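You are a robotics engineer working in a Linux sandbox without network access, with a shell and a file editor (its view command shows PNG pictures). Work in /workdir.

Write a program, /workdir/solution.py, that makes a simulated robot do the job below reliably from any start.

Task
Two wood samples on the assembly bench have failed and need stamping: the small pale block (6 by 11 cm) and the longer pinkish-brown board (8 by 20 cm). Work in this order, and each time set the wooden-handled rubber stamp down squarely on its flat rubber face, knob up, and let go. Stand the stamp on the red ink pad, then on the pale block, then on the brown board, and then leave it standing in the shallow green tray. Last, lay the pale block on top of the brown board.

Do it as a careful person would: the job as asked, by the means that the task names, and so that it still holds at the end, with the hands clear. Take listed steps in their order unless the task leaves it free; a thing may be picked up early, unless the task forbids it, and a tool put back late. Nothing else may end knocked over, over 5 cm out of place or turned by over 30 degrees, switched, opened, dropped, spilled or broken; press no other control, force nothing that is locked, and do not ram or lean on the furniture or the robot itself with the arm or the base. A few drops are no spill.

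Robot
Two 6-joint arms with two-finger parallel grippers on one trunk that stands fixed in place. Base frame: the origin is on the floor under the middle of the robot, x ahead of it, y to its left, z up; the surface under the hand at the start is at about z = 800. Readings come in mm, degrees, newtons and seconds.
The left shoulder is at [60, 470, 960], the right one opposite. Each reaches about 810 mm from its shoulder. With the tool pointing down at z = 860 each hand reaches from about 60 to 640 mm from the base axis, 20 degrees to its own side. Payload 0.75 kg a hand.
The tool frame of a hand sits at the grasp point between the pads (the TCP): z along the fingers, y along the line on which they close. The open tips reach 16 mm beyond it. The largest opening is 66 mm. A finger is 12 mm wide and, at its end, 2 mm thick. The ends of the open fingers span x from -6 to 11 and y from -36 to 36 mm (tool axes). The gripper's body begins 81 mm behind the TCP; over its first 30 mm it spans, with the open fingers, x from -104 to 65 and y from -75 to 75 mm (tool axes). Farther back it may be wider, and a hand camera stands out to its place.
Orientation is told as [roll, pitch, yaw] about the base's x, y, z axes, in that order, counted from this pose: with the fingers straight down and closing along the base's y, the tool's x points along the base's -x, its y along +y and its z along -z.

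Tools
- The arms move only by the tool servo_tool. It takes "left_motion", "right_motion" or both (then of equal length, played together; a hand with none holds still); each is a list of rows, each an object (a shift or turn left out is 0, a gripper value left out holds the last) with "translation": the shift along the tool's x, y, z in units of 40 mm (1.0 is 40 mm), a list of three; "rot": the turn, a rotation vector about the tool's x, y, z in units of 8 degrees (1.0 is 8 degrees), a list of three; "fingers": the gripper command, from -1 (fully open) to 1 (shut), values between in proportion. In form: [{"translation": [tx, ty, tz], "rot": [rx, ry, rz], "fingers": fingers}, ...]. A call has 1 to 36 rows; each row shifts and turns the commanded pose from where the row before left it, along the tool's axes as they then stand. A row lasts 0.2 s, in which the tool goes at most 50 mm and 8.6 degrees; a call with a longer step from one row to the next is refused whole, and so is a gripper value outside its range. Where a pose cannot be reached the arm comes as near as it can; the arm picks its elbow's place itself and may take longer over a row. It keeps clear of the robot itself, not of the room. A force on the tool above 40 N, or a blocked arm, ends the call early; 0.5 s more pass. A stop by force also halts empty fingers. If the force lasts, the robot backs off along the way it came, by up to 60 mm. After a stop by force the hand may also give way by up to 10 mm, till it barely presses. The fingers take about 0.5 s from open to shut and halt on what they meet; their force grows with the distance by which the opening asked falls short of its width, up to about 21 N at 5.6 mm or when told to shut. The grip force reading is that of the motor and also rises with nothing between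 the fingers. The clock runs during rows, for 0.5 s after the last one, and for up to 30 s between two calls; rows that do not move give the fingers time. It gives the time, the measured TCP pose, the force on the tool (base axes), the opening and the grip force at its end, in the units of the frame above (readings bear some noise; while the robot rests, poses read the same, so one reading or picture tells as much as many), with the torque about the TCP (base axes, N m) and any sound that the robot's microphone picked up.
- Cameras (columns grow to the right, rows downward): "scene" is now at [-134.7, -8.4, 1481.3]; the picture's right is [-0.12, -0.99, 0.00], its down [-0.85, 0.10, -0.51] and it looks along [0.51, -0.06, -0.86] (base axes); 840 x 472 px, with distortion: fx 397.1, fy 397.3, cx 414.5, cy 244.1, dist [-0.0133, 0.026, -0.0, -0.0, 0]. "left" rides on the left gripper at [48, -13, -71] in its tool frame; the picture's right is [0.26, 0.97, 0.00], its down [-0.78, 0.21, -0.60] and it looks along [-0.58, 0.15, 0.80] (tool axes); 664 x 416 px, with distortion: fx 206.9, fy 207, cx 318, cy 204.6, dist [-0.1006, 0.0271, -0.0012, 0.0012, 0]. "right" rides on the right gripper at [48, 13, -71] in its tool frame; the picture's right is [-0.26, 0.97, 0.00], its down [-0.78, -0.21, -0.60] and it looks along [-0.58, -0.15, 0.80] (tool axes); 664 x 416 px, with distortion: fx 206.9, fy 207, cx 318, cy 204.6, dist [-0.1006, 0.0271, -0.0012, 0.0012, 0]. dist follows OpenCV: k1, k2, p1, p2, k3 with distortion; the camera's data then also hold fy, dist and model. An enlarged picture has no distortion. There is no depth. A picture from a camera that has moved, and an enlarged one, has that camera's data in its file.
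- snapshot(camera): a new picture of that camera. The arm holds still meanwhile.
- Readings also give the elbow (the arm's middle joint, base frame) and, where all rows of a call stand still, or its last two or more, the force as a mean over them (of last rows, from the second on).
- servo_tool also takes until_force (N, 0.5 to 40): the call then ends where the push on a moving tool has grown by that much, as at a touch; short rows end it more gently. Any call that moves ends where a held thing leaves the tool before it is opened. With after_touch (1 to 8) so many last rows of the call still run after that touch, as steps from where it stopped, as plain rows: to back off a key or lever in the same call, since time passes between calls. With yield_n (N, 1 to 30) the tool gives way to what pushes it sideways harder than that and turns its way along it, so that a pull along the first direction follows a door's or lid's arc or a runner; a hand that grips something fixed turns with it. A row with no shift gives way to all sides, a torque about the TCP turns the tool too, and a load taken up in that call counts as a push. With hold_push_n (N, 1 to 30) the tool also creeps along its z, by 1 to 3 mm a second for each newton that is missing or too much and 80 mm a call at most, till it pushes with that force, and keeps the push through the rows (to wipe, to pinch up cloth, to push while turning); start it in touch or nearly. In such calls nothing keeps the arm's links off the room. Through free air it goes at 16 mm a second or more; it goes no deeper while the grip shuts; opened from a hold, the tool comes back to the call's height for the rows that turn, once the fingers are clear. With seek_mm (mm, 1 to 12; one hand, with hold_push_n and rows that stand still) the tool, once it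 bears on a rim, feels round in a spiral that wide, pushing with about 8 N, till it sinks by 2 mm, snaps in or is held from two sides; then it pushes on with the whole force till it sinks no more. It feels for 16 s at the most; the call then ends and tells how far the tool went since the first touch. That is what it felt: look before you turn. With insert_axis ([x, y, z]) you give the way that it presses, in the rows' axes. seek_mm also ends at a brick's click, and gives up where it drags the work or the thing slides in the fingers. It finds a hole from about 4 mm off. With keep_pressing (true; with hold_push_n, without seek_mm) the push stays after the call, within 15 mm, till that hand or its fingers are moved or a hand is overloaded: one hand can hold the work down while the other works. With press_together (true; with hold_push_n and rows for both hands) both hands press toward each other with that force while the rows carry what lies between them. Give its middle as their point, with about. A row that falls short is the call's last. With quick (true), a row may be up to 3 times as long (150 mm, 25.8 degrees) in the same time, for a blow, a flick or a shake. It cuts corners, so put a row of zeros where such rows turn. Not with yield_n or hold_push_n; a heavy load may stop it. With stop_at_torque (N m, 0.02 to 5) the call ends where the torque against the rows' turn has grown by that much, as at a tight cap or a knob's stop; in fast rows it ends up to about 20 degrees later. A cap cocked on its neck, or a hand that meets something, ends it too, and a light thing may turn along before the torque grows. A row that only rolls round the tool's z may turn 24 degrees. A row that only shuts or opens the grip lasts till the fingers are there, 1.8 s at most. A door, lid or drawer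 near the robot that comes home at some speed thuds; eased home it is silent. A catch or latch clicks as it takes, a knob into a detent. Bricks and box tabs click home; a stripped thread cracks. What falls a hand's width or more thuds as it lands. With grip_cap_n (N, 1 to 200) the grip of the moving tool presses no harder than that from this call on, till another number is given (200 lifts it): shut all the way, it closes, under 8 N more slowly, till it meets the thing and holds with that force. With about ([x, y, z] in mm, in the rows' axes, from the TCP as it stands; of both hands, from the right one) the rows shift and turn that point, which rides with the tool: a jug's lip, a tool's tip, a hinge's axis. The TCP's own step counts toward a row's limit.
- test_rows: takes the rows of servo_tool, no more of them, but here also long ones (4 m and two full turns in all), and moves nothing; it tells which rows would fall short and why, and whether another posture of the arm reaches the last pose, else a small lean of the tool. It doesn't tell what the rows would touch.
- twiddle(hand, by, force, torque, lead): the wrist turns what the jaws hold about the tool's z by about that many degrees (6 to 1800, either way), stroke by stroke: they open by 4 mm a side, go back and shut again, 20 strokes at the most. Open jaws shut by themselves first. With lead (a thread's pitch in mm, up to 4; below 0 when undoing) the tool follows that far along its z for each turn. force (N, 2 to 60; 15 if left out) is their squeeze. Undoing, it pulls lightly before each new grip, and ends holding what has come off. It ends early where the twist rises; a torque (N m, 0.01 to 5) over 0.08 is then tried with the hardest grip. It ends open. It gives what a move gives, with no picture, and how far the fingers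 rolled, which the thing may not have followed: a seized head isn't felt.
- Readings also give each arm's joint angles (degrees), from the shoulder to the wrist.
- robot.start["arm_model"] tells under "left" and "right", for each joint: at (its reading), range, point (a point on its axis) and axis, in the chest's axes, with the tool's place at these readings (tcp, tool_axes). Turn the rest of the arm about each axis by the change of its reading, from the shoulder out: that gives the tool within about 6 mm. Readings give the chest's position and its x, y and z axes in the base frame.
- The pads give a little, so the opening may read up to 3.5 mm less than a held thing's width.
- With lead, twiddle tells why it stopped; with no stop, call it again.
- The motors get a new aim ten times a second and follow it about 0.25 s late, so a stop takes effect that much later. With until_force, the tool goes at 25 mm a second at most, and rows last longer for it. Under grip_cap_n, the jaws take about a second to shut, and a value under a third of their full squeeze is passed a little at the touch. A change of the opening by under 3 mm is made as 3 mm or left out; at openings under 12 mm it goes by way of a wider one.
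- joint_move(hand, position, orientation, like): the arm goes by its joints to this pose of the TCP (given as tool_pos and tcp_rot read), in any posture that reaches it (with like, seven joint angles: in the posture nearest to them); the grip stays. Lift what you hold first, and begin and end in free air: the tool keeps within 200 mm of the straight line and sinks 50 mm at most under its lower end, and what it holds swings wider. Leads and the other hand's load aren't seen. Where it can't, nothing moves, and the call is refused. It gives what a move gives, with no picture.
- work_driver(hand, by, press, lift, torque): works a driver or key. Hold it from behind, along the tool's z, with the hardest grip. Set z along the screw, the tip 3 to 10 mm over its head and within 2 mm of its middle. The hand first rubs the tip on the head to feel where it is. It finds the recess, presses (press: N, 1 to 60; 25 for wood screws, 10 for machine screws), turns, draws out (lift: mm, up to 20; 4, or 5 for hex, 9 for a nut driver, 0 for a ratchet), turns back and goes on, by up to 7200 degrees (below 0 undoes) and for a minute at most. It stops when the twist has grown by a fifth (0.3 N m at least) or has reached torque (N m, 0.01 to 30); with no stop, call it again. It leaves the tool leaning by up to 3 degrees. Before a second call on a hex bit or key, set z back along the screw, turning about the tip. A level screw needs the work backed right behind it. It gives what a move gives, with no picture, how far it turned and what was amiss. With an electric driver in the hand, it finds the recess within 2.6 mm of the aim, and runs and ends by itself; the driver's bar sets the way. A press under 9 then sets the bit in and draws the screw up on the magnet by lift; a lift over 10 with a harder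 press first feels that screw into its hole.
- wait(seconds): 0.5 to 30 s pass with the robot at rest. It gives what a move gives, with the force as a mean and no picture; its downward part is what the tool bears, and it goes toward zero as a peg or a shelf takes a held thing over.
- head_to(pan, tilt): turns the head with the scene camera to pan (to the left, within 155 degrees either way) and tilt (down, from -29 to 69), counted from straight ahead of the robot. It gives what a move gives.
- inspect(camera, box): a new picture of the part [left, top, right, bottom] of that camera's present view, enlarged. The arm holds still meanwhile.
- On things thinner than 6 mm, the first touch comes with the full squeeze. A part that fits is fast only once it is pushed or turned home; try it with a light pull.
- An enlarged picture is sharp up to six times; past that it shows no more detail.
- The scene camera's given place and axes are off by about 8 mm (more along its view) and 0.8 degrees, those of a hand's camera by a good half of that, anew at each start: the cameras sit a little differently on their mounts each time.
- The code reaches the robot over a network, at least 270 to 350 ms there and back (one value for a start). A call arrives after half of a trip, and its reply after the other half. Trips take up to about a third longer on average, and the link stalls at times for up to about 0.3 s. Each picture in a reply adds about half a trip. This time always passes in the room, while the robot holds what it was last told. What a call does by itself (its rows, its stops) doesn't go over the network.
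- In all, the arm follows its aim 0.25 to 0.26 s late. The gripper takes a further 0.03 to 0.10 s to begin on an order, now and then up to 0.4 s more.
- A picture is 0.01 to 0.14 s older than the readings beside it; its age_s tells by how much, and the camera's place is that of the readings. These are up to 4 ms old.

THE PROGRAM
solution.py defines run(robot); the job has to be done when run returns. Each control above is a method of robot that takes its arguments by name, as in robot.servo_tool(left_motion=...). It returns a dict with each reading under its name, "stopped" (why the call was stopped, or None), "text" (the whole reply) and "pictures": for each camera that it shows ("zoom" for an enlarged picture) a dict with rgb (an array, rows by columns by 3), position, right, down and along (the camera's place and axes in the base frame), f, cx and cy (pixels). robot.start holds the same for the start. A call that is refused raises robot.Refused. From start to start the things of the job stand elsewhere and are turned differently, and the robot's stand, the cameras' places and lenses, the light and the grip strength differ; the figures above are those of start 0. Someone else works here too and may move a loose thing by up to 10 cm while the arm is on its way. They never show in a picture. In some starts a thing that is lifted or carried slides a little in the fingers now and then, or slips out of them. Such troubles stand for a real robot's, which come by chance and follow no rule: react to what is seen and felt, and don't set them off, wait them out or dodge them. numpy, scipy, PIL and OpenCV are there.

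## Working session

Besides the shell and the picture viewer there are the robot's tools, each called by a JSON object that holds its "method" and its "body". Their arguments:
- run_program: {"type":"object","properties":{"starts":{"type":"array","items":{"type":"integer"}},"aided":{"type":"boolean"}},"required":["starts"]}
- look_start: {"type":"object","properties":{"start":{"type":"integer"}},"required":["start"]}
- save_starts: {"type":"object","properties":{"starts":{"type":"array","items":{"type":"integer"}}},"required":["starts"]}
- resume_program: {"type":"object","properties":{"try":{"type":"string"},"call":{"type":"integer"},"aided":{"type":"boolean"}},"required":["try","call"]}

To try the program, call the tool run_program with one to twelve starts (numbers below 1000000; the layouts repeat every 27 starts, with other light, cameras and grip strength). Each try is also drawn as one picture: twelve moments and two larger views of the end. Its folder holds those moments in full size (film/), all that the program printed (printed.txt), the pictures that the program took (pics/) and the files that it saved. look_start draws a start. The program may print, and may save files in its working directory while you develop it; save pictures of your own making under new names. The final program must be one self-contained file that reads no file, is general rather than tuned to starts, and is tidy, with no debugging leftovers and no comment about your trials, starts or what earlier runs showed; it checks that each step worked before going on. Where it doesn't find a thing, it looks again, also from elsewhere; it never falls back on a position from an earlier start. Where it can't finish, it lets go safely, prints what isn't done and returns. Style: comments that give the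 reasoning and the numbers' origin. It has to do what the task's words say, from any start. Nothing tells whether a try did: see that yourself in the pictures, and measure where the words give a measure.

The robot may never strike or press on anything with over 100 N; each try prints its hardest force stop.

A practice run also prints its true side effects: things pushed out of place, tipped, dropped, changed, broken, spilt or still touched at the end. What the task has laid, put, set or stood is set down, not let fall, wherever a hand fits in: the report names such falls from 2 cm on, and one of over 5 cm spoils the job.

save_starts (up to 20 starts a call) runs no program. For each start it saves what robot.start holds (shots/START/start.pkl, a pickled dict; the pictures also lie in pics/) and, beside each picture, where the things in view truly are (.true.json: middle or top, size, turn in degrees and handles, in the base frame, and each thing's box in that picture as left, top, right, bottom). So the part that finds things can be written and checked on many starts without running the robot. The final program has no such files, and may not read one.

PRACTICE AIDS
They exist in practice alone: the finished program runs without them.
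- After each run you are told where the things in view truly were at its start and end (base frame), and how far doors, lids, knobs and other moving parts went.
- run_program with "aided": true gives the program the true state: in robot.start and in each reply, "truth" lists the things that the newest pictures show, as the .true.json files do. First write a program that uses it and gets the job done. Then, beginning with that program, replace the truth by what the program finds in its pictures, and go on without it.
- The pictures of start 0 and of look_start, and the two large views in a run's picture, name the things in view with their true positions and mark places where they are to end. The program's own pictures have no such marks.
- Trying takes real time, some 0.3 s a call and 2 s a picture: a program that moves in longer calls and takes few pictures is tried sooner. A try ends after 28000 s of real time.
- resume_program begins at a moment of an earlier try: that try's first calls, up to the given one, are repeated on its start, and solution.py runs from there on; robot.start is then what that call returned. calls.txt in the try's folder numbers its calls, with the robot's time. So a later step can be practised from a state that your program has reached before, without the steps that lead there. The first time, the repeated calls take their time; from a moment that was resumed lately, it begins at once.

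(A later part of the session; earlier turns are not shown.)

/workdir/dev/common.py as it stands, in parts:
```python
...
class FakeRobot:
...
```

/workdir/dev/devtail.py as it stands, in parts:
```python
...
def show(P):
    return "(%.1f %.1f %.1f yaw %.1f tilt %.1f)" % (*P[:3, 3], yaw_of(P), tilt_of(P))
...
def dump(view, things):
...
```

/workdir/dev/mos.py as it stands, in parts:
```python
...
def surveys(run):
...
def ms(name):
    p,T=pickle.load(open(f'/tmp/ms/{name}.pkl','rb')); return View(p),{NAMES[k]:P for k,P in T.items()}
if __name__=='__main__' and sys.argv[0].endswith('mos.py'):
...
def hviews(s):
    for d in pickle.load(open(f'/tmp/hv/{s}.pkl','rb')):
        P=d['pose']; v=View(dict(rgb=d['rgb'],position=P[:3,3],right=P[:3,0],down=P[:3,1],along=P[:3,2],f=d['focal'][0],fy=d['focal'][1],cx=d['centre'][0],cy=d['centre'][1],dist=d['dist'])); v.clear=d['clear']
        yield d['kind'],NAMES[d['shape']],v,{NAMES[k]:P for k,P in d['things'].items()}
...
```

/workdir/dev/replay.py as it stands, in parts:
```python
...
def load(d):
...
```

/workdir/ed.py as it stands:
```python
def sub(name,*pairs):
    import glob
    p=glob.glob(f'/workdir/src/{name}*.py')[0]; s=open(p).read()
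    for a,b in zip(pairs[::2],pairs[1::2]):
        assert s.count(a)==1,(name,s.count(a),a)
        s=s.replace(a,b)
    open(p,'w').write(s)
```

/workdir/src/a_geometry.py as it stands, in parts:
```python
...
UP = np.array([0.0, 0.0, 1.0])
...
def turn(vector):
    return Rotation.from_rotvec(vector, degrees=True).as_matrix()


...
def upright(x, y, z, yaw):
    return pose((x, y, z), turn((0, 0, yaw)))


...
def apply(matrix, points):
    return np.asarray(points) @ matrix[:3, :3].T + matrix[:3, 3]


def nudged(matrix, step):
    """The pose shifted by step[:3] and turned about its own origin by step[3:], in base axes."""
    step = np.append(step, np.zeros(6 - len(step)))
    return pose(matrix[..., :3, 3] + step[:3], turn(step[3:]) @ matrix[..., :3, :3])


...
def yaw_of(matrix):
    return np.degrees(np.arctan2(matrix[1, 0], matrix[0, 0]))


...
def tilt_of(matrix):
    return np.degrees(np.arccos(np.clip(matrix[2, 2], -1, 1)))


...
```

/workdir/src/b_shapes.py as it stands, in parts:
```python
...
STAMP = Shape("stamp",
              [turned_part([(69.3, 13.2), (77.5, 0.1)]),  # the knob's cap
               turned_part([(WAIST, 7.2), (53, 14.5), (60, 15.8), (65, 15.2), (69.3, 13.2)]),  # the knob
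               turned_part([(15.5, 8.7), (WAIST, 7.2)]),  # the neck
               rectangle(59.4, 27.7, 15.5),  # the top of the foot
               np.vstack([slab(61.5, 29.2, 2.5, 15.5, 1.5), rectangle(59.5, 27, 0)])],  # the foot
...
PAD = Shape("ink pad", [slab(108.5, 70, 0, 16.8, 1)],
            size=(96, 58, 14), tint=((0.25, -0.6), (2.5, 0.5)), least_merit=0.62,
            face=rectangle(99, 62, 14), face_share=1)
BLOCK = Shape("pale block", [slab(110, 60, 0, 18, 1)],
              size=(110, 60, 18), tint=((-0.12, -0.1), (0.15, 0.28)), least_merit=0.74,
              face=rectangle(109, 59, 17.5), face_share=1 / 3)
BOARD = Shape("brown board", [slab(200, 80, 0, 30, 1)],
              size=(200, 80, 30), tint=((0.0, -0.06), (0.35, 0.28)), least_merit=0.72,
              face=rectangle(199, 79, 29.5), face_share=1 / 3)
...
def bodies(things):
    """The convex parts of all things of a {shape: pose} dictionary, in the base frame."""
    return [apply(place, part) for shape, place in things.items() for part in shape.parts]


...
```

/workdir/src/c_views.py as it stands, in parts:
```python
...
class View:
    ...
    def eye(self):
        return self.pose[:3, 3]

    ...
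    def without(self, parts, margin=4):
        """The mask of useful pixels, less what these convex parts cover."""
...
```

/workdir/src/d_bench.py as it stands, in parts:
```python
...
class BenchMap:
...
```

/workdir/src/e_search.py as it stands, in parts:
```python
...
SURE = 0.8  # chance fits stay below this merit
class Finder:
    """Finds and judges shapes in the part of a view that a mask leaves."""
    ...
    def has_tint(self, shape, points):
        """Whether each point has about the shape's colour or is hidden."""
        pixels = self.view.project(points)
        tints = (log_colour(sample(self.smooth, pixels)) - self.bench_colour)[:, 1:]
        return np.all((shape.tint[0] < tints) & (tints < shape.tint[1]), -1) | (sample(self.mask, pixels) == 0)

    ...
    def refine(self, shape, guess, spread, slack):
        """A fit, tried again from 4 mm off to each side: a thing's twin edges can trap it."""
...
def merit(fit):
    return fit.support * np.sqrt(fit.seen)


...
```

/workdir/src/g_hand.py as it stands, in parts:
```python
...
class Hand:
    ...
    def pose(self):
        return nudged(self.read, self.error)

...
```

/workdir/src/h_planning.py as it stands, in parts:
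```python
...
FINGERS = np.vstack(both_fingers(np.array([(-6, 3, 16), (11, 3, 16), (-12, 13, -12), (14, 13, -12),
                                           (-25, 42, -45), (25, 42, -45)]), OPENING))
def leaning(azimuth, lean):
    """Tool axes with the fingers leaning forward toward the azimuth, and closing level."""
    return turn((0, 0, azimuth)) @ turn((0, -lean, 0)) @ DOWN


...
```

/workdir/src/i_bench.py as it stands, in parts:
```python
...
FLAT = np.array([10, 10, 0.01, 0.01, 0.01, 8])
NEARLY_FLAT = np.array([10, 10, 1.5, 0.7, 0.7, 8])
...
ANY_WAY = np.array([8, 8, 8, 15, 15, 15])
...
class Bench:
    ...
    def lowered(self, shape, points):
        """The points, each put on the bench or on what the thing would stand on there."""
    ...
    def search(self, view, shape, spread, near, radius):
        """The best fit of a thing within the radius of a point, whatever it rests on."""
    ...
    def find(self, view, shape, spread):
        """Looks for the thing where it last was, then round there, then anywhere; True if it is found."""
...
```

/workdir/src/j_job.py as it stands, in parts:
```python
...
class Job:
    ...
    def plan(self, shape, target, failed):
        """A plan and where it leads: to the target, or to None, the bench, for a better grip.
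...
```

View /tmp/m.png

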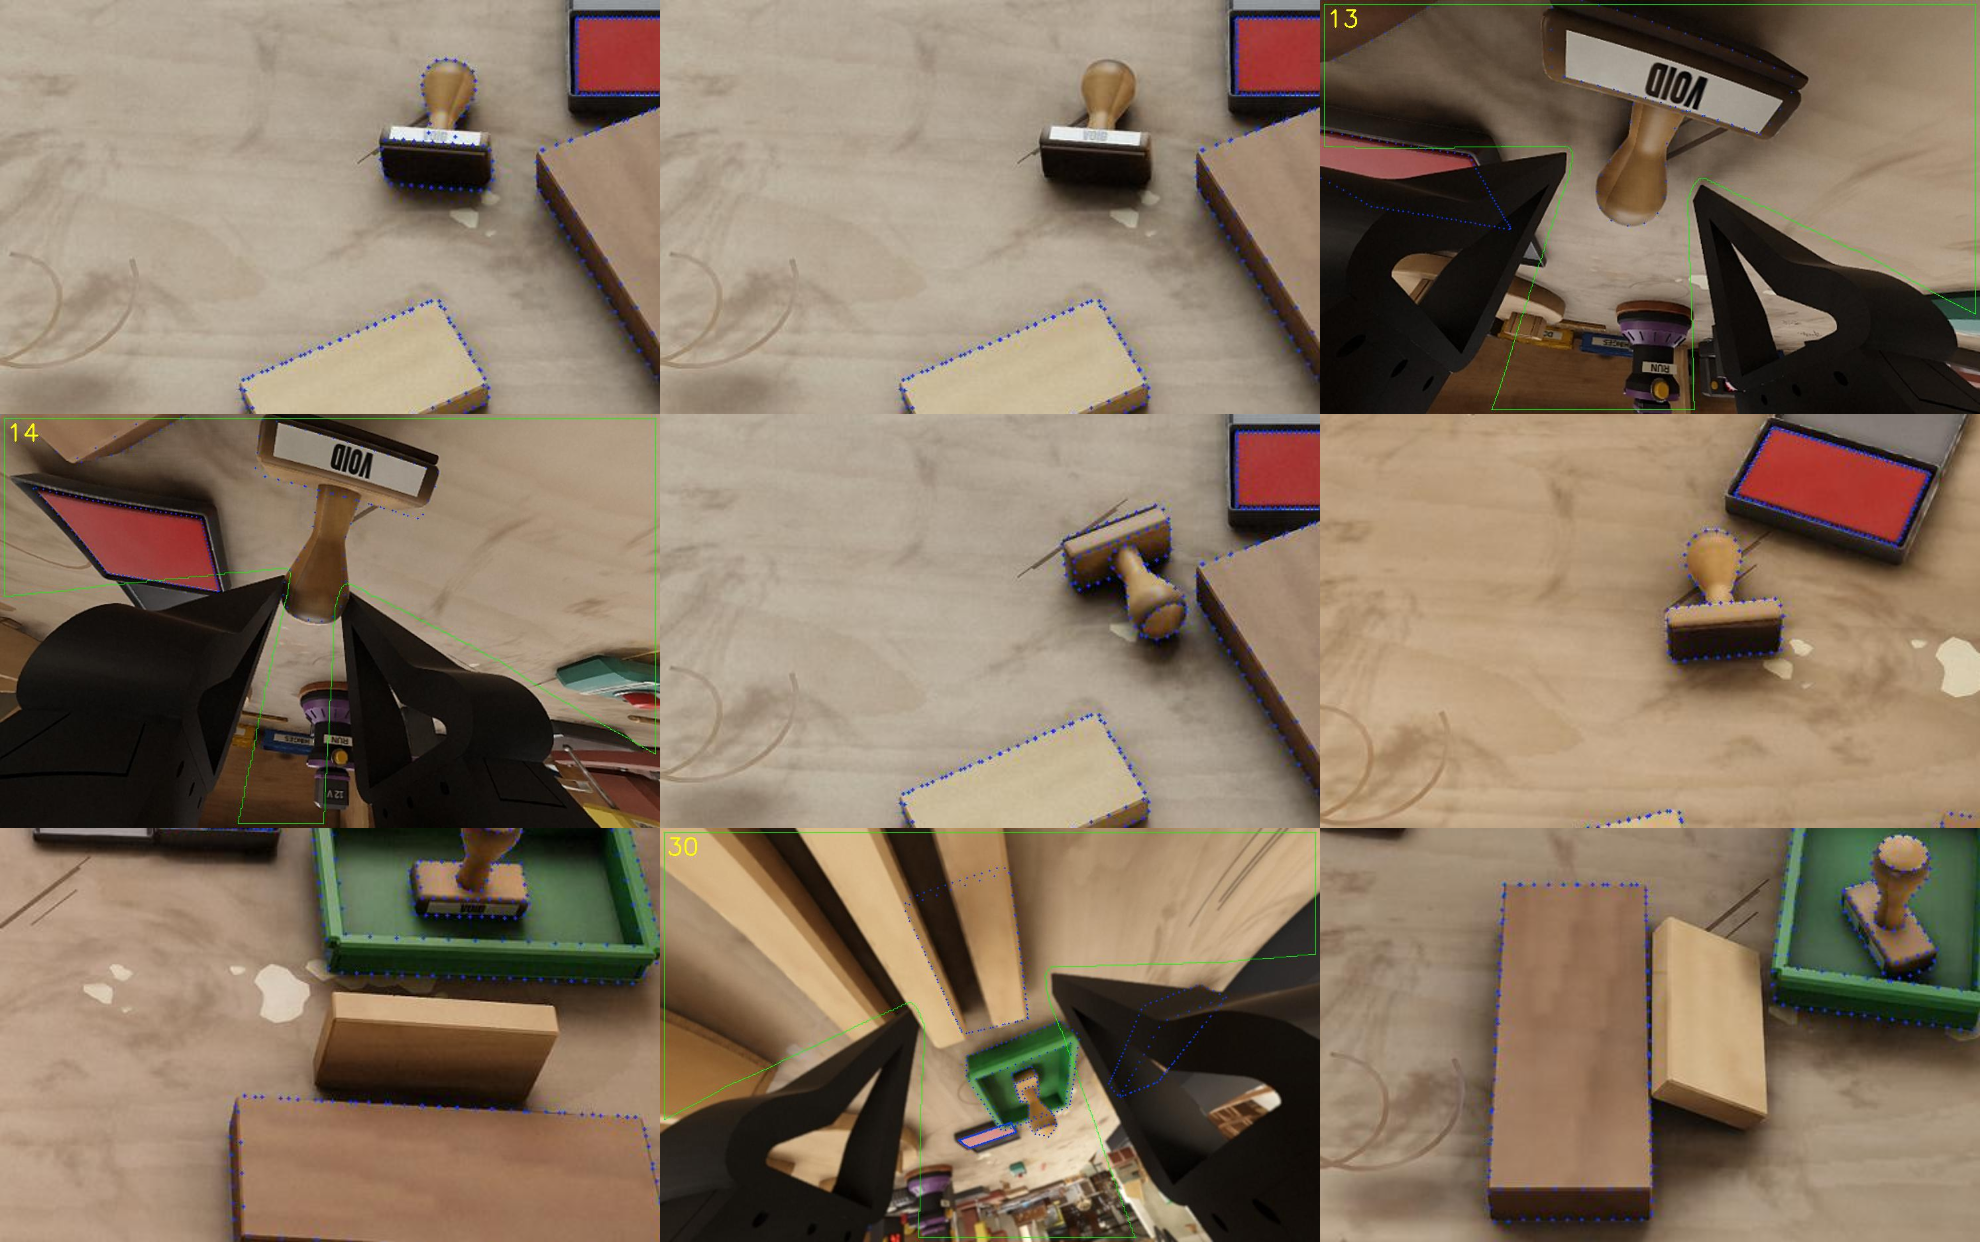

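```bash
cd /workdir && python3 - <<'EOF'
from ed import sub
sub('b_','''np.linspace(14, 40, 9)''','''np.linspace(18, 58, 9)''')
sub('e_','''

def likeliest(fits):
    """Of fits that get ever less likely, the first that is sure; a later one must be clearly better."""
    best = None
    for fit in fits:
        if best is None or merit(fit) > merit(best) + 0.1:
            best = fit
        if merit(best) >= SURE:
            break
    return best
''','''

def likeliest(usual, unusual):
    """The usual fit if it is sure, else the best of all; the unusual ones have 0.1 taken off."""
    if merit(usual) >= SURE:
        return usual
    return max([usual] + [fit._replace(support=fit.support - 0.1) for fit in unusual], key=merit)
''')
sub('i_','''# A fallen stamp, with its middle over the origin: it lies on its knob and a long side of its foot.
FALLEN = pose((0, 39, 15), turn((89, 0, 0)))
''','''# How things may lie after a slip, with their middles over the origin. The stamp falls on its knob
# and a long side of its foot; the block may lean on an edge 15 or 30 mm high.
FALLEN = pose((0, 39, 15), turn((89, 0, 0)))
MISHAPS = {STAMP: [(FALLEN, NEARLY_FLAT), (FALLEN, ANY_WAY)],
           BLOCK: [(pose((0, 0, height), turn(tilt)), ANY_WAY)
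                   for height, tilt in ((7, (14, 0, 0)), (14, (28, 0, 0)), (12, (0, 13, 0)))]}
''','''        spreads = [spread]
        if tilt_of(guess) < 4:
            guess = upright(*self.lowered(shape, guess[None, :3, 3])[0], yaw_of(guess))
        else:
            spreads.append(ANY_WAY)
''','''        tilted = tilt_of(guess) > 4
        if not tilted:
            guess = upright(*self.lowered(shape, guess[None, :3, 3])[0], yaw_of(guess))
''','''        return likeliest(finder.refine(shape, guess, spread, slack) for spread in spreads)
''','''        return likeliest(finder.refine(shape, guess, spread, slack),
                         [finder.refine(shape, guess, ANY_WAY, slack)] if tilted else [])
''','''        # After a slip the stamp may lie flat, and it or the block may lean on something.
        ways = {STAMP: [(FALLEN, spread), (FALLEN, ANY_WAY)], BLOCK: [(np.eye(4), ANY_WAY)]}.get(shape, [])
        return likeliest(finder.search(shape, spots, *way) for way in [(np.eye(4), spread), *ways])
''','''        return likeliest(finder.search(shape, spots, np.eye(4), spread),
                         (finder.search(shape, spots, *mishap) for mishap in MISHAPS.get(shape, [])))
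''')
sub('h_','''        # The steep ones are for a fallen stamp, and shallower so that the tips miss the bench.
        leans = (5, 15, 25, 35, 43, 50, 56, 62, 80, 100, -50, -60, -80, -100)
        for azimuth, lean in itertools.product(range(0, 360, 15), leans):
            grips.append((pose((0, 0, 59), leaning(azimuth, lean)) @ pose((-3, 0, -4 if abs(lean) < 50 else -7)),
                          ((abs(lean) - 25) / 25) ** 2 + 5 * (lean < 0)))
''','''        # The steep ones also suit a fallen stamp, and are shallower so that the tips miss the bench.
        for azimuth, lean in itertools.product(range(0, 360, 15), (5, 15, 25, 35, 43, 50, 56, 62, -50, -60)):
            grips.append((pose((0, 0, 59), leaning(azimuth, lean)) @ pose((-3, 0, -4 if abs(lean) < 50 else -7)),
                          ((lean - 25) / 25) ** 2))
        # These, on the knob or the neck, serve only to lay a fallen stamp down in a better way.
        for azimuth, sign, (height, lean) in itertools.product(
                (90, 270), (1, -1), ((59, 80), (59, 100), (59, 118), (59, 132), (32, 60), (32, 80), (32, 100))):
            grips.append((pose((0, 0, height), leaning(azimuth, sign * lean)) @ pose((-3, 0, -7)), 5.0))
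''','''        # The block fits between the fingers only across its width; their tips stay 3 mm over its underside.
        for azimuth, lean, along in itertools.product((0, 180), range(-30, 50, 10), (-25, -12, 0, 12, 25)):
            grip = pose((along, 0, 0), leaning(azimuth, lean)) @ pose((-3, 0, -9))
            grips.append((nudged(grip, (3 - apply(grip, FINGERS)[:, 2].min()) * UP),
                          ((lean - 10) / 20) ** 2 + (along / 15) ** 2))
''','''        # The block fits between the fingers only across its width. Their tips stay 3 mm over its
        # underside, or 8 where it leans on something.
        for azimuth, lean, along, tips in itertools.product((0, 180), range(-30, 50, 10), range(-24, 25, 12), (3, 8)):
            grip = pose((along, 0, 0), leaning(azimuth, lean)) @ pose((-3, 0, -9))
            grips.append((nudged(grip, (tips - apply(grip, FINGERS)[:, 2].min()) * UP),
                          ((lean - 10) / 20) ** 2 + (along / 15) ** 2 + tips - 3))
''')
sub('g_','''        # The knob is 32 mm wide, or less where it has slid, and the block 60; the pads give by 3.5.
        low, high = (15, 34) if''','''        # The knob is 32 mm wide, the neck 14 and the block 60; the pads give by up to 3.5.
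        low, high = (10, 34) if''')
sub('j_','''        if fit.support < 0.65 or fit.seen < 0.4:''','''        if fit.support < shape.least_merit or fit.seen < 0.4:''')
print('ok')
EOF
cat > /tmp/mk.py <<'EOF'
exec(open('/workdir/dev/mos.py').read())
def save(v,T,name): pickle.dump((dict(rgb=v.rgb,position=v.eye,right=v.pose[:3,0],down=v.pose[:3,1],along=v.pose[:3,2],f=v.focal[0],cx=v.centre[0],cy=v.centre[1]),{s.name:P for s,P in T.items()}),open(f'/tmp/ms/{name}.pkl','wb'))
for s,ns in ((110,(1,3)),(112,(1,2)),(108,(4,)),(111,(4,))):
    S=surveys(f'014_start{s}')
    for n in ns:
        v,T=S[n]; T=dict(T); sh=STAMP if s in(110,112) else BLOCK; T[sh]=S[n-1][1][sh] if sh is STAMP else nudged(T[BOARD],(0,0,30)); save(v,T,f'{s}_g{n}')
        b=Bench(None); b.things=T; t=time.time(); b.find(v,sh,FLAT); print(s,n,'%.1fs'%(time.time()-t))
        b.map=BenchMap(v,v.without(bodies(T),6))
        if sh in T:
            j=Job(FakeRobot(pickle.load(open(f'/workdir/shots/{s%27}/start.pkl','rb')))); j.bench=b
            try: p,g=j.plan(sh,PAD if sh is STAMP else BOARD,[]); print('   ',p.hand.side,p.cost,g,show(T[sh]@p.grip))
            except Trouble as e: print('   ',e)
for s in (106,107,127,128):
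  out=[]
  for n in range(5):
    v,T=ms(f'{s}_{n}')
    if s==106 and n>=3: T[STAMP]=upright(357,-1,830,0)
    f=Finder(v,v.clear); r=f.refine(STAMP,T[STAMP],FLAT,5); out.append((round(r.support,2).item(),f.has_tint(STAMP,apply(r.pose,STAMP.swatch)).sum().item()))
  print(s,out)
for s in (109,111):
  out=[]
  for k,sh,v,T in hviews(s):
    if sh is STAMP: f=Finder(v,v.clear); r=f.fit(STAMP,T[STAMP],ANY_WAY/2,4); out.append((round(r.support,2).item(),f.has_tint(STAMP,apply(r.pose,STAMP.swatch)).sum().item()))
  print(s,out)
EOF
python3 /tmp/mk.py
```

```text
ok
survey stamp (455.4 100.5 795.0 yaw 87.2 tilt 75.9) 0.78 1.00
110 1 2.4s
    no hand can bring the stamp to the ink pad
survey stamp (481.5 93.1 811.7 yaw -59.6 tilt 89.3) 0.81 1.00
110 3 2.6s
    left 8.835398794674441 None (455.5 77.8 819.4 yaw -149.6 tilt 170.7)
survey stamp (337.5 -28.4 815.5 yaw 99.7 tilt 90.5) 0.85 1.00
112 1 2.4s
    right 5.4520317864713 None (370.8 -22.7 822.7 yaw -170.3 tilt 170.5)
survey stamp (410.8 12.8 814.9 yaw 99.4 tilt 90.5) 0.88 1.00
112 2 2.3s
    left 9.917075626404994 None (468.5 22.3 822.0 yaw -170.5 tilt 152.5)
survey pale block (555.0 -445.1 795.1 yaw 86.5 tilt 19.7) 0.64 1.00
108 4 32.6s
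survey pale block (392.7 -10.9 814.3 yaw 2.3 tilt 29.9) 0.89 1.00
111 4 3.9s
    right 9.006602710235125 None (388.8 -23.4 835.9 yaw -2.7 tilt 148.8)
106 [(0.95, 9), (0.89, 9), (0.88, 9), (0.94, 9), (0.94, 9)]
107 [(0.96, 9), (0.94, 9), (0.96, 9), (0.94, 9), (0.96, 9)]
127 [(0.89, 9), (0.85, 9), (0.93, 9), (0.89, 9), (0.95, 9)]
128 [(0.94, 9), (0.88, 9), (0.92, 9), (0.91, 9), (0.94, 9)]
109 [(0.92, 9), (0.93, 9), (0.93, 9), (0.84, 9), (0.93, 9), (0.95, 9), (0.91, 9), (0.91, 9), (0.87, 9), (0.85, 9), (0.88, 9), (0.89, 9), (0.88, 9), (0.9, 9), (0.9, 9), (0.96, 9), (0.91, 9), (0.9, 9), (0.88, 9), (0.9, 9), (0.92, 9), (0.94, 9), (0.94, 9), (0.89, 9), (0.89, 9)]
111 [(0.88, 9), (0.94, 9), (0.92, 9), (0.92, 9), (0.93, 9), (0.94, 9), (0.93, 9), (0.94, 9), (0.94, 9), (0.94, 9), (0.94, 9), (0.93, 9)]
```

```bash
cd /workdir && ls && wc -l src/*.py && cat build.sh && cat dev/devtail.py
```

```text
__pycache__
build.sh
dev
ed.py
mont.py
pics
runs
shots
solution.py
src
start0
tab.py
tab2.py
   80 src/a_geometry.py
  112 src/b_shapes.py
  129 src/c_views.py
  122 src/d_bench.py
  109 src/e_search.py
   66 src/f_kinematics.py
  194 src/g_hand.py
  135 src/h_planning.py
  187 src/i_bench.py
  320 src/j_job.py
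 1454 total
#!/bin/bash
# build.sh dev|final
cd /workdir
if [ "$1" = final ]; then cat src/*.py | grep -v '# DEV$' > solution.py; else cat src/*.py dev/devtail.py > solution.py; fi
python3 -m py_compile solution.py && wc -l solution.py

import json, time
np.set_printoptions(precision=1, suppress=True, linewidth=200)
LOG = open("log.txt", "w")
def log(*a): print(*a, file=LOG, flush=True)
def show(P):
    return "(%.1f %.1f %.1f yaw %.1f tilt %.1f)" % (*P[:3, 3], yaw_of(P), tilt_of(P))
DUMPS = [0]
def dump(view, things):
    k = {664: 1.5, 2460: 0.8}.get(view.rgb.shape[1], 996 / view.rgb.shape[1])
    im = cv2.resize(view.rgb, None, fx=k, fy=k, interpolation=cv2.INTER_CUBIC)
    m = cv2.resize(view.clear, im.shape[1::-1], interpolation=cv2.INTER_NEAREST)
    cv2.drawContours(im, cv2.findContours(m, cv2.RETR_LIST, cv2.CHAIN_APPROX_NONE)[0], -1, (0, 255, 0), 1)
    for shape, P in things.items():
        pts, _ = outline(shape, apply(inverse(P), view.eye), 100)
        for u in view.project(apply(P, pts)):
            if np.all(np.abs(u) < 3000): cv2.circle(im, tuple(np.int32((u + .5) * k)), 1, (0, 60, 255), -1)
    DUMPS[0] += 1
    cv2.putText(im, str(DUMPS[0]), (10, 40), 0, 1.2, (255, 255, 0), 2)
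    cv2.imwrite("d%02d.jpg" % DUMPS[0], im[..., ::-1], [cv2.IMWRITE_JPEG_QUALITY, 75]); log("  dump", DUMPS[0])
class Logged:
    def __init__(self, robot):
        self.robot, self.start = robot, robot.start
        self.Refused = getattr(robot, "Refused", Exception)
        self.file = None if type(robot).__name__ == "Replay" else open("replies.txt", "w")
        self.save("start", robot.start)
    def save(self, name, r):
        r = dict(r, pictures={c: dict(p, rgb=None) for c, p in r.get("pictures", {}).items()}, text=r["text"][:200] if r.get("stopped") else "")
        if self.file: print(json.dumps((name, r), default=lambda a: np.asarray(a).tolist()), file=self.file, flush=True)
    def __getattr__(self, name):
        def call(**k):
            r = getattr(self.robot, name)(**k); self.save(name, r)
            for side in ("left", "right"):
                if side + "_motion" in k and norm(np.array(r[side + "_ft_force"])) > 25: log("   FORCE", r[side + "_ft_force"])
            return r
        return call
ATTEMPTS = 6
```

```bash
cd /workdir && cat src/a_*.py src/b_*.py src/c_*.py
```

```text
import itertools
from collections import namedtuple
from contextlib import suppress

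import cv2
import numpy as np
from scipy.optimize import least_squares
from scipy.spatial.transform import Rotation

# ---------------------------------------------------------------------------
# Poses: 4 x 4 matrices or stacks of them, in mm and degrees
# ---------------------------------------------------------------------------

BENCH_Z = 800.0
UP = np.array([0.0, 0.0, 1.0])
DOWN = np.diag([-1.0, 1.0, -1.0])  # the tool's axes at roll = pitch = yaw = 0


def pose(position=(0, 0, 0), axes=np.eye(3)):
    matrix = np.zeros(np.shape(position)[:-1] + (4, 4))
    matrix[..., :3, :3], matrix[..., :3, 3], matrix[..., 3, 3] = axes, position, 1
    return matrix


def turn(vector):
    return Rotation.from_rotvec(vector, degrees=True).as_matrix()


def turn_vector(axes):
    return Rotation.from_matrix(axes).as_rotvec(degrees=True)


def upright(x, y, z, yaw):
    return pose((x, y, z), turn((0, 0, yaw)))


def inverse(matrix):
    return np.linalg.inv(matrix)


def apply(matrix, points):
    return np.asarray(points) @ matrix[:3, :3].T + matrix[:3, 3]


def nudged(matrix, step):
    """The pose shifted by step[:3] and turned about its own origin by step[3:], in base axes."""
    step = np.append(step, np.zeros(6 - len(step)))
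    return pose(matrix[..., :3, 3] + step[:3], turn(step[3:]) @ matrix[..., :3, :3])


def step_between(start, end):
    """The step that `nudged` needs to get from start to end."""
    return np.append(end[:3, 3] - start[:3, 3], turn_vector(end[:3, :3] @ start[:3, :3].T))


def line(start, end, millimetres, degrees):
    """Evenly spaced poses after the start and up to the end, no farther apart than told."""
    step = step_between(start, end)
    count = int(max(norm(step[:3]) / millimetres, norm(step[3:]) / degrees)) + 1
    return [nudged(start, step * k / count) for k in range(1, count + 1)]


def yaw_of(matrix):
    return np.degrees(np.arctan2(matrix[1, 0], matrix[0, 0]))


def levelled(matrix):
    return upright(*matrix[:3, 3], yaw_of(matrix))


def tilt_of(matrix):
    return np.degrees(np.arccos(np.clip(matrix[2, 2], -1, 1)))


def norm(vectors):
    return np.linalg.norm(vectors, axis=-1)


def unit(vectors):
    return vectors / (norm(vectors)[..., None] + 1e-9)

# ---------------------------------------------------------------------------
# Shapes: unions of convex parts, with the origin in the middle of the underside
# ---------------------------------------------------------------------------

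def rectangle(length, width, z):
    return np.array([(i * length / 2, j * width / 2, z) for i in (-1, 1) for j in (-1, 1)])


def slab(length, width, low, high, bevel):
    """Corners of a box with bevelled edges."""
    cut = 2 * bevel
    return np.vstack([rectangle(length - cut, width - cut, z) for z in (low, high)]
                     + [rectangle(length - a, width - b, z) for a, b in ((cut, 0), (0, cut))
                        for z in (low + bevel, high - bevel)])


def turned_part(profile):
    """Corners of a part turned on a lathe; the profile lists (height, radius)."""
    angles = np.radians(np.arange(0, 360, 15))
    return np.array([(r * np.cos(a), r * np.sin(a), z) for z, r in profile for a in angles])


def grid(length, width, z, count=5):
    return np.array([(x * length, y * width, z) for x in np.linspace(-0.5, 0.5, count)
                     for y in np.linspace(-0.5, 0.5, count)])


class Shape:
    def __init__(self, name, parts, size, tint, least_merit, face=None, face_share=0, swatch=None, boxes=None):
        self.name, self.parts, self.corners = name, parts, np.vstack(parts)
        self.size = np.array(size)  # length and width of its standing room or its foot, and its height
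        self.tint = np.array(tint)  # least and most of log(red / green), log(green / blue), less the bench's
        self.least_merit = least_merit  # between that of a true fit and that of a chance one
        self.face, self.face_share = face, face_share  # a flat face, and how much its rim counts beside the outline
        self.swatch = grid(0.7 * size[0], 0.7 * size[1], size[2]) if swatch is None else swatch  # shows the tint
        self.boxes = boxes or [(part.min(0), part.max(0)) for part in parts]  # what a hand must keep out of

    def __str__(self):
        return self.name


# The sizes are the task's where it gives them; the rest, and the tints, are measured from pictures.
WAIST = 34.5  # the height at which the stamp's neck runs into its knob without an edge
STAMP = Shape("stamp",
              [turned_part([(69.3, 13.2), (77.5, 0.1)]),  # the knob's cap
               turned_part([(WAIST, 7.2), (53, 14.5), (60, 15.8), (65, 15.2), (69.3, 13.2)]),  # the knob
               turned_part([(15.5, 8.7), (WAIST, 7.2)]),  # the neck
               rectangle(59.4, 27.7, 15.5),  # the top of the foot
               np.vstack([slab(61.5, 29.2, 2.5, 15.5, 1.5), rectangle(59.5, 27, 0)])],  # the foot
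              size=(62, 30, 78), tint=((0.03, 0.05), (0.6, 0.9)), least_merit=0.62,
              swatch=np.outer(np.linspace(18, 58, 9), UP))
# The tin's outline is black on black beside its lid, so the pad is known by the rim of its felt.
PAD = Shape("ink pad", [slab(108.5, 70, 0, 16.8, 1)],
            size=(96, 58, 14), tint=((0.25, -0.6), (2.5, 0.5)), least_merit=0.62,
            face=rectangle(99, 62, 14), face_share=1)
BLOCK = Shape("pale block", [slab(110, 60, 0, 18, 1)],
              size=(110, 60, 18), tint=((-0.12, -0.1), (0.15, 0.28)), least_merit=0.74,
              face=rectangle(109, 59, 17.5), face_share=1 / 3)
BOARD = Shape("brown board", [slab(200, 80, 0, 30, 1)],
              size=(200, 80, 30), tint=((0.0, -0.06), (0.35, 0.28)), least_merit=0.72,
              face=rectangle(199, 79, 29.5), face_share=1 / 3)
TRAY = Shape("green tray", [np.vstack([slab(178, 116.5, 22, 31, 1.5), rectangle(168, 107.5, 0)])],
             size=(154, 94, 4), tint=((-1.5, -0.2), (-0.15, 0.8)), least_merit=0.66,
             face=rectangle(160, 102, 28.5), face_share=1 / 3, swatch=grid(90, 40, 12),
             boxes=[((-89, -58, 0), (-79, 58, 31)), ((79, -58, 0), (89, 58, 31)),
                    ((-89, -58, 0), (89, -49, 31)), ((-89, 49, 0), (89, 58, 31))])
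SHAPES = (TRAY, PAD, BOARD, BLOCK, STAMP)  # each can stand only on those before it


def bodies(things):
    """The convex parts of all things of a {shape: pose} dictionary, in the base frame."""
    return [apply(place, part) for shape, place in things.items() for part in shape.parts]


def flatten(points, eye, towards):
    """The points as a pinhole camera at the eye, aimed at `towards`, would picture them."""
    along = unit(towards - eye)
    across = unit(np.cross(along, (0.6, 0.8, 0.01)))
    local = (points - eye) @ np.array([across, np.cross(along, across), along]).T
    return np.float32(1000 * local[:, :2] / np.maximum(local[:, 2:], 1e-3))


def rim(corners, eye, count):
    """Evenly spread points on the outline of a convex part, and the outline's direction there."""
    flat = flatten(corners, eye, eye + unit(corners - eye).mean(0))
    order = cv2.convexHull(flat, returnPoints=False).ravel()
    order = np.append(order, order[0])
    walked = np.append(0, np.cumsum(norm(np.diff(unit(corners[order] - eye), axis=0))))
    stations = (np.arange(count) + 0.5) / count * walked[-1]
    points = np.stack([np.interp(stations, walked, corners[order, k]) for k in range(3)], -1)
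    return points, unit(np.diff(corners[order], axis=0))[np.searchsorted(walked, stations) - 1]


def outline(shape, eye, count):
    """Points and directions of the edges that show from the eye, all in the shape's frame."""
    middle = shape.corners.mean(0)
    hulls = [cv2.convexHull(flatten(part, eye, middle)) for part in shape.parts]
    lengths = np.array([cv2.arcLength(hull, True) for hull in hulls])
    counts = np.int32(count * (1 - shape.face_share) * lengths / lengths.sum())
    found = [rim(shape.face, eye, int(count * shape.face_share))] if shape.face_share else []
    # The parts are stacked along z, so each can be hidden only by those nearer the eye's own height.
    depths = [abs(part[:, 2].mean() - eye[2]) for part in shape.parts]
    for index in np.flatnonzero(counts):
        points, directions = rim(shape.parts[index], eye, counts[index])
        free = np.array([all(cv2.pointPolygonTest(hull, tuple(map(float, spot)), True) < -1
                             for hull, depth in zip(hulls, depths) if depth < depths[index])
                         for spot in flatten(points, eye, middle)])
        free &= ~np.isclose(points[:, 2], WAIST)
        found.append((points[free], directions[free]))
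    return [np.vstack(column) for column in zip(*found)]


# ---------------------------------------------------------------------------
# Pictures, and fitting shapes to their edges
# ---------------------------------------------------------------------------

def blur(image, sigma):
    return cv2.GaussianBlur(image, (0, 0), sigma)


def sample(image, pixels):
    """The image's values at any array of pixels; 0 outside."""
    count, channels = pixels.size // 2, image.shape[2:]
    table = np.resize(np.float32(pixels), (count // 256 + 1, 256, 2))  # remap wants a table
    values = cv2.remap(image, table, None, cv2.INTER_LINEAR)
    return values.reshape(-1, *channels)[:count].reshape(pixels.shape[:-1] + channels)


class View:
    """A picture with its lens, the camera's pose and a mask of the pixels that are of use."""

    def __init__(self, picture):
        self.rgb = np.ascontiguousarray(picture["rgb"])
        axes = np.array([picture["right"], picture["down"], picture["along"]]).T
        self.pose = pose(picture["position"], Rotation.from_matrix(axes).as_matrix())
        self.focal = np.array([picture["f"], picture.get("fy", picture["f"])])
        self.centre = np.array([picture["cx"], picture["cy"]])
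        self.distortion = picture.get("dist", np.zeros(5))
        self.clear = np.zeros(self.rgb.shape[:2], np.uint8)
        self.clear[4:-4, 4:-4] = 1
        # Wood on wood differs more in hue than in lightness, so hue counts double.
        self.lab = cv2.cvtColor(np.float32(self.rgb) / 255, cv2.COLOR_RGB2Lab) * np.float32([1, 2, 2])

    @property
    def eye(self):
        return self.pose[:3, 3]

    def project(self, points):
        """Pixels of points in the base frame; what lies behind the camera lands far outside."""
        local = (points - self.eye) @ self.pose[:3, :3]
        depth = np.maximum(local[..., 2], 0.2 * np.hypot(local[..., 0], local[..., 1]) + 1e-6)
        x, y = local[..., 0] / depth, local[..., 1] / depth
        if np.any(self.distortion):
            k1, k2, p1, p2, k3 = self.distortion
            r2 = np.minimum(x * x + y * y, 9)
            gain = 1 + r2 * (k1 + r2 * (k2 + r2 * k3))
            x, y = (x * gain + 2 * p1 * x * y + p2 * (r2 + 2 * x * x),
                    y * gain + 2 * p2 * x * y + p1 * (r2 + 2 * y * y))
        return np.stack([x, y], -1) * self.focal + self.centre

    def without(self, parts, margin=4):
        """The mask of useful pixels, less what these convex parts cover."""
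        mask = self.clear.copy()
        for part in parts:
            polygon = [np.int32(self.project(rim(part, self.eye, 120)[0]))]
            cv2.fillPoly(mask, polygon, 0)
            cv2.polylines(mask, polygon, True, 0, 2 * margin)
        return mask

    def normals(self, points, directions):
        tangent = unit(self.project(points + 0.1 * directions) - self.project(points))
        return tangent[:, ::-1] * (1, -1)

    def runs_across(self, pixels, normals):
        """Whether the edges at these pixels are within 30 degrees of square to the normals."""
        def change(way, beside):
            return norm(sum(sample(self.lab, pixels + 1.5 * way + k * beside)
                            - sample(self.lab, pixels - 1.5 * way + k * beside) for k in (-1, 0, 1)))

        tangents = normals[:, ::-1] * (1, -1)
        return change(tangents, normals) < np.tan(np.radians(30)) * change(normals, tangents)

    def edges_near(self, pixels, normals, reach):
        """Offset along each normal of the strongest edge within reach, and its strength."""
        offsets = np.arange(-reach - 3, reach + 3.25, 0.5)
        line = pixels[:, None] + offsets[:, None] * normals[:, None]
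        tangents = (normals[:, ::-1] * (1, -1))[:, None]
        profile = sum(sample(self.lab, line + k * tangents) for k in (-2, -1, 0, 1, 2)) / 5
        profile = cv2.GaussianBlur(profile, (9, 1), 1.5)
        slope = norm(profile[:, 2:] - profile[:, :-2])[:, 4:-4]
        offsets = offsets[5:-5]
        inner = slope[:, 1:-1]
        peaks = inner * (inner >= slope[:, :-2]) * (inner >= slope[:, 2:])
        # Of two like edges the nearer is meant; the root keeps a bold stray one from winning.
        best = np.argmax(np.sqrt(peaks) * np.exp(-0.5 * (offsets[1:-1] / reach) ** 2), axis=1)
        rows = np.arange(len(pixels))
        before, peak, after = slope[rows, best], slope[rows, best + 1], slope[rows, best + 2]
        fraction = 0.5 * (before - after) / np.minimum(before - 2 * peak + after, -1e-6)
        return offsets[best + 1] + 0.5 * np.clip(fraction, -1, 1), peaks[rows, best]


# support: share of the visible outline that lies on an edge; seen: share that is in view.
Fit = namedtuple("Fit", "pose support seen")
EDGE_STRENGTH = 1.5  # Lab units a pixel: above the cameras' grain and most of the wood's figure


def fit_edges(view, edges, guess, spread, reaches, mask=None):
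    """Moves a pose till the edges, given by edges(eye), lie on those of the picture.

    spread is how far each of the six components may plausibly differ from the guess;
    reaches are the pixel distances within which edges are sought, round after round.
    """
    mask = view.clear if mask is None else mask
    stiffness = np.diag(1 / np.square(np.maximum(spread, 1e-3)))
    current = guess
    for reach in reaches:
        points, directions = edges(apply(inverse(current), view.eye))
        pixels = view.project(apply(current, points))
        shown = sample(mask, pixels) > 0
        if shown.sum() < 12:
            return Fit(guess, 0.0, 0.0)
        points, pixels = points[shown], pixels[shown]
        normals = view.normals(apply(current, points), directions[shown] @ current[:3, :3].T)
        offsets, strengths = view.edges_near(pixels, normals, reach)
        slopes = np.stack([np.sum((view.project(apply(nudged(current, 0.01 * axis), points)) - pixels)
                                  * normals, -1) / 0.01 for axis in np.eye(6)], -1)
        strayed, step = step_between(guess, current), np.zeros(6)
        for width in np.geomspace(reach, max(0.7, reach / 4), 6):
            misses = offsets - slopes @ step
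            # Neighbouring points share their errors, so about 40 of them count as independent.
            weights = (np.minimum(strengths / (2 * EDGE_STRENGTH), 1) / (1 + (misses / width) ** 2) ** 2
                       * 40 / len(shown) / max(0.5, reach / 4) ** 2)
            step = np.linalg.solve((slopes.T * weights) @ slopes + stiffness,
                                   (slopes.T * weights) @ offsets - stiffness @ strayed)
        current = nudged(current, step)
    # The shapes are right to about 1.3 mm, and an edge is found to about 1.5 pixels.
    tolerance = np.clip(1.3 * view.focal[0] / norm(apply(current, points) - view.eye), 1.5, 2.3)
    agrees = ((np.abs(offsets - slopes @ step) < tolerance) & (strengths > EDGE_STRENGTH)
              & view.runs_across(pixels + offsets[:, None] * normals, normals))
    return Fit(current, agrees.mean(), shown.mean())
```

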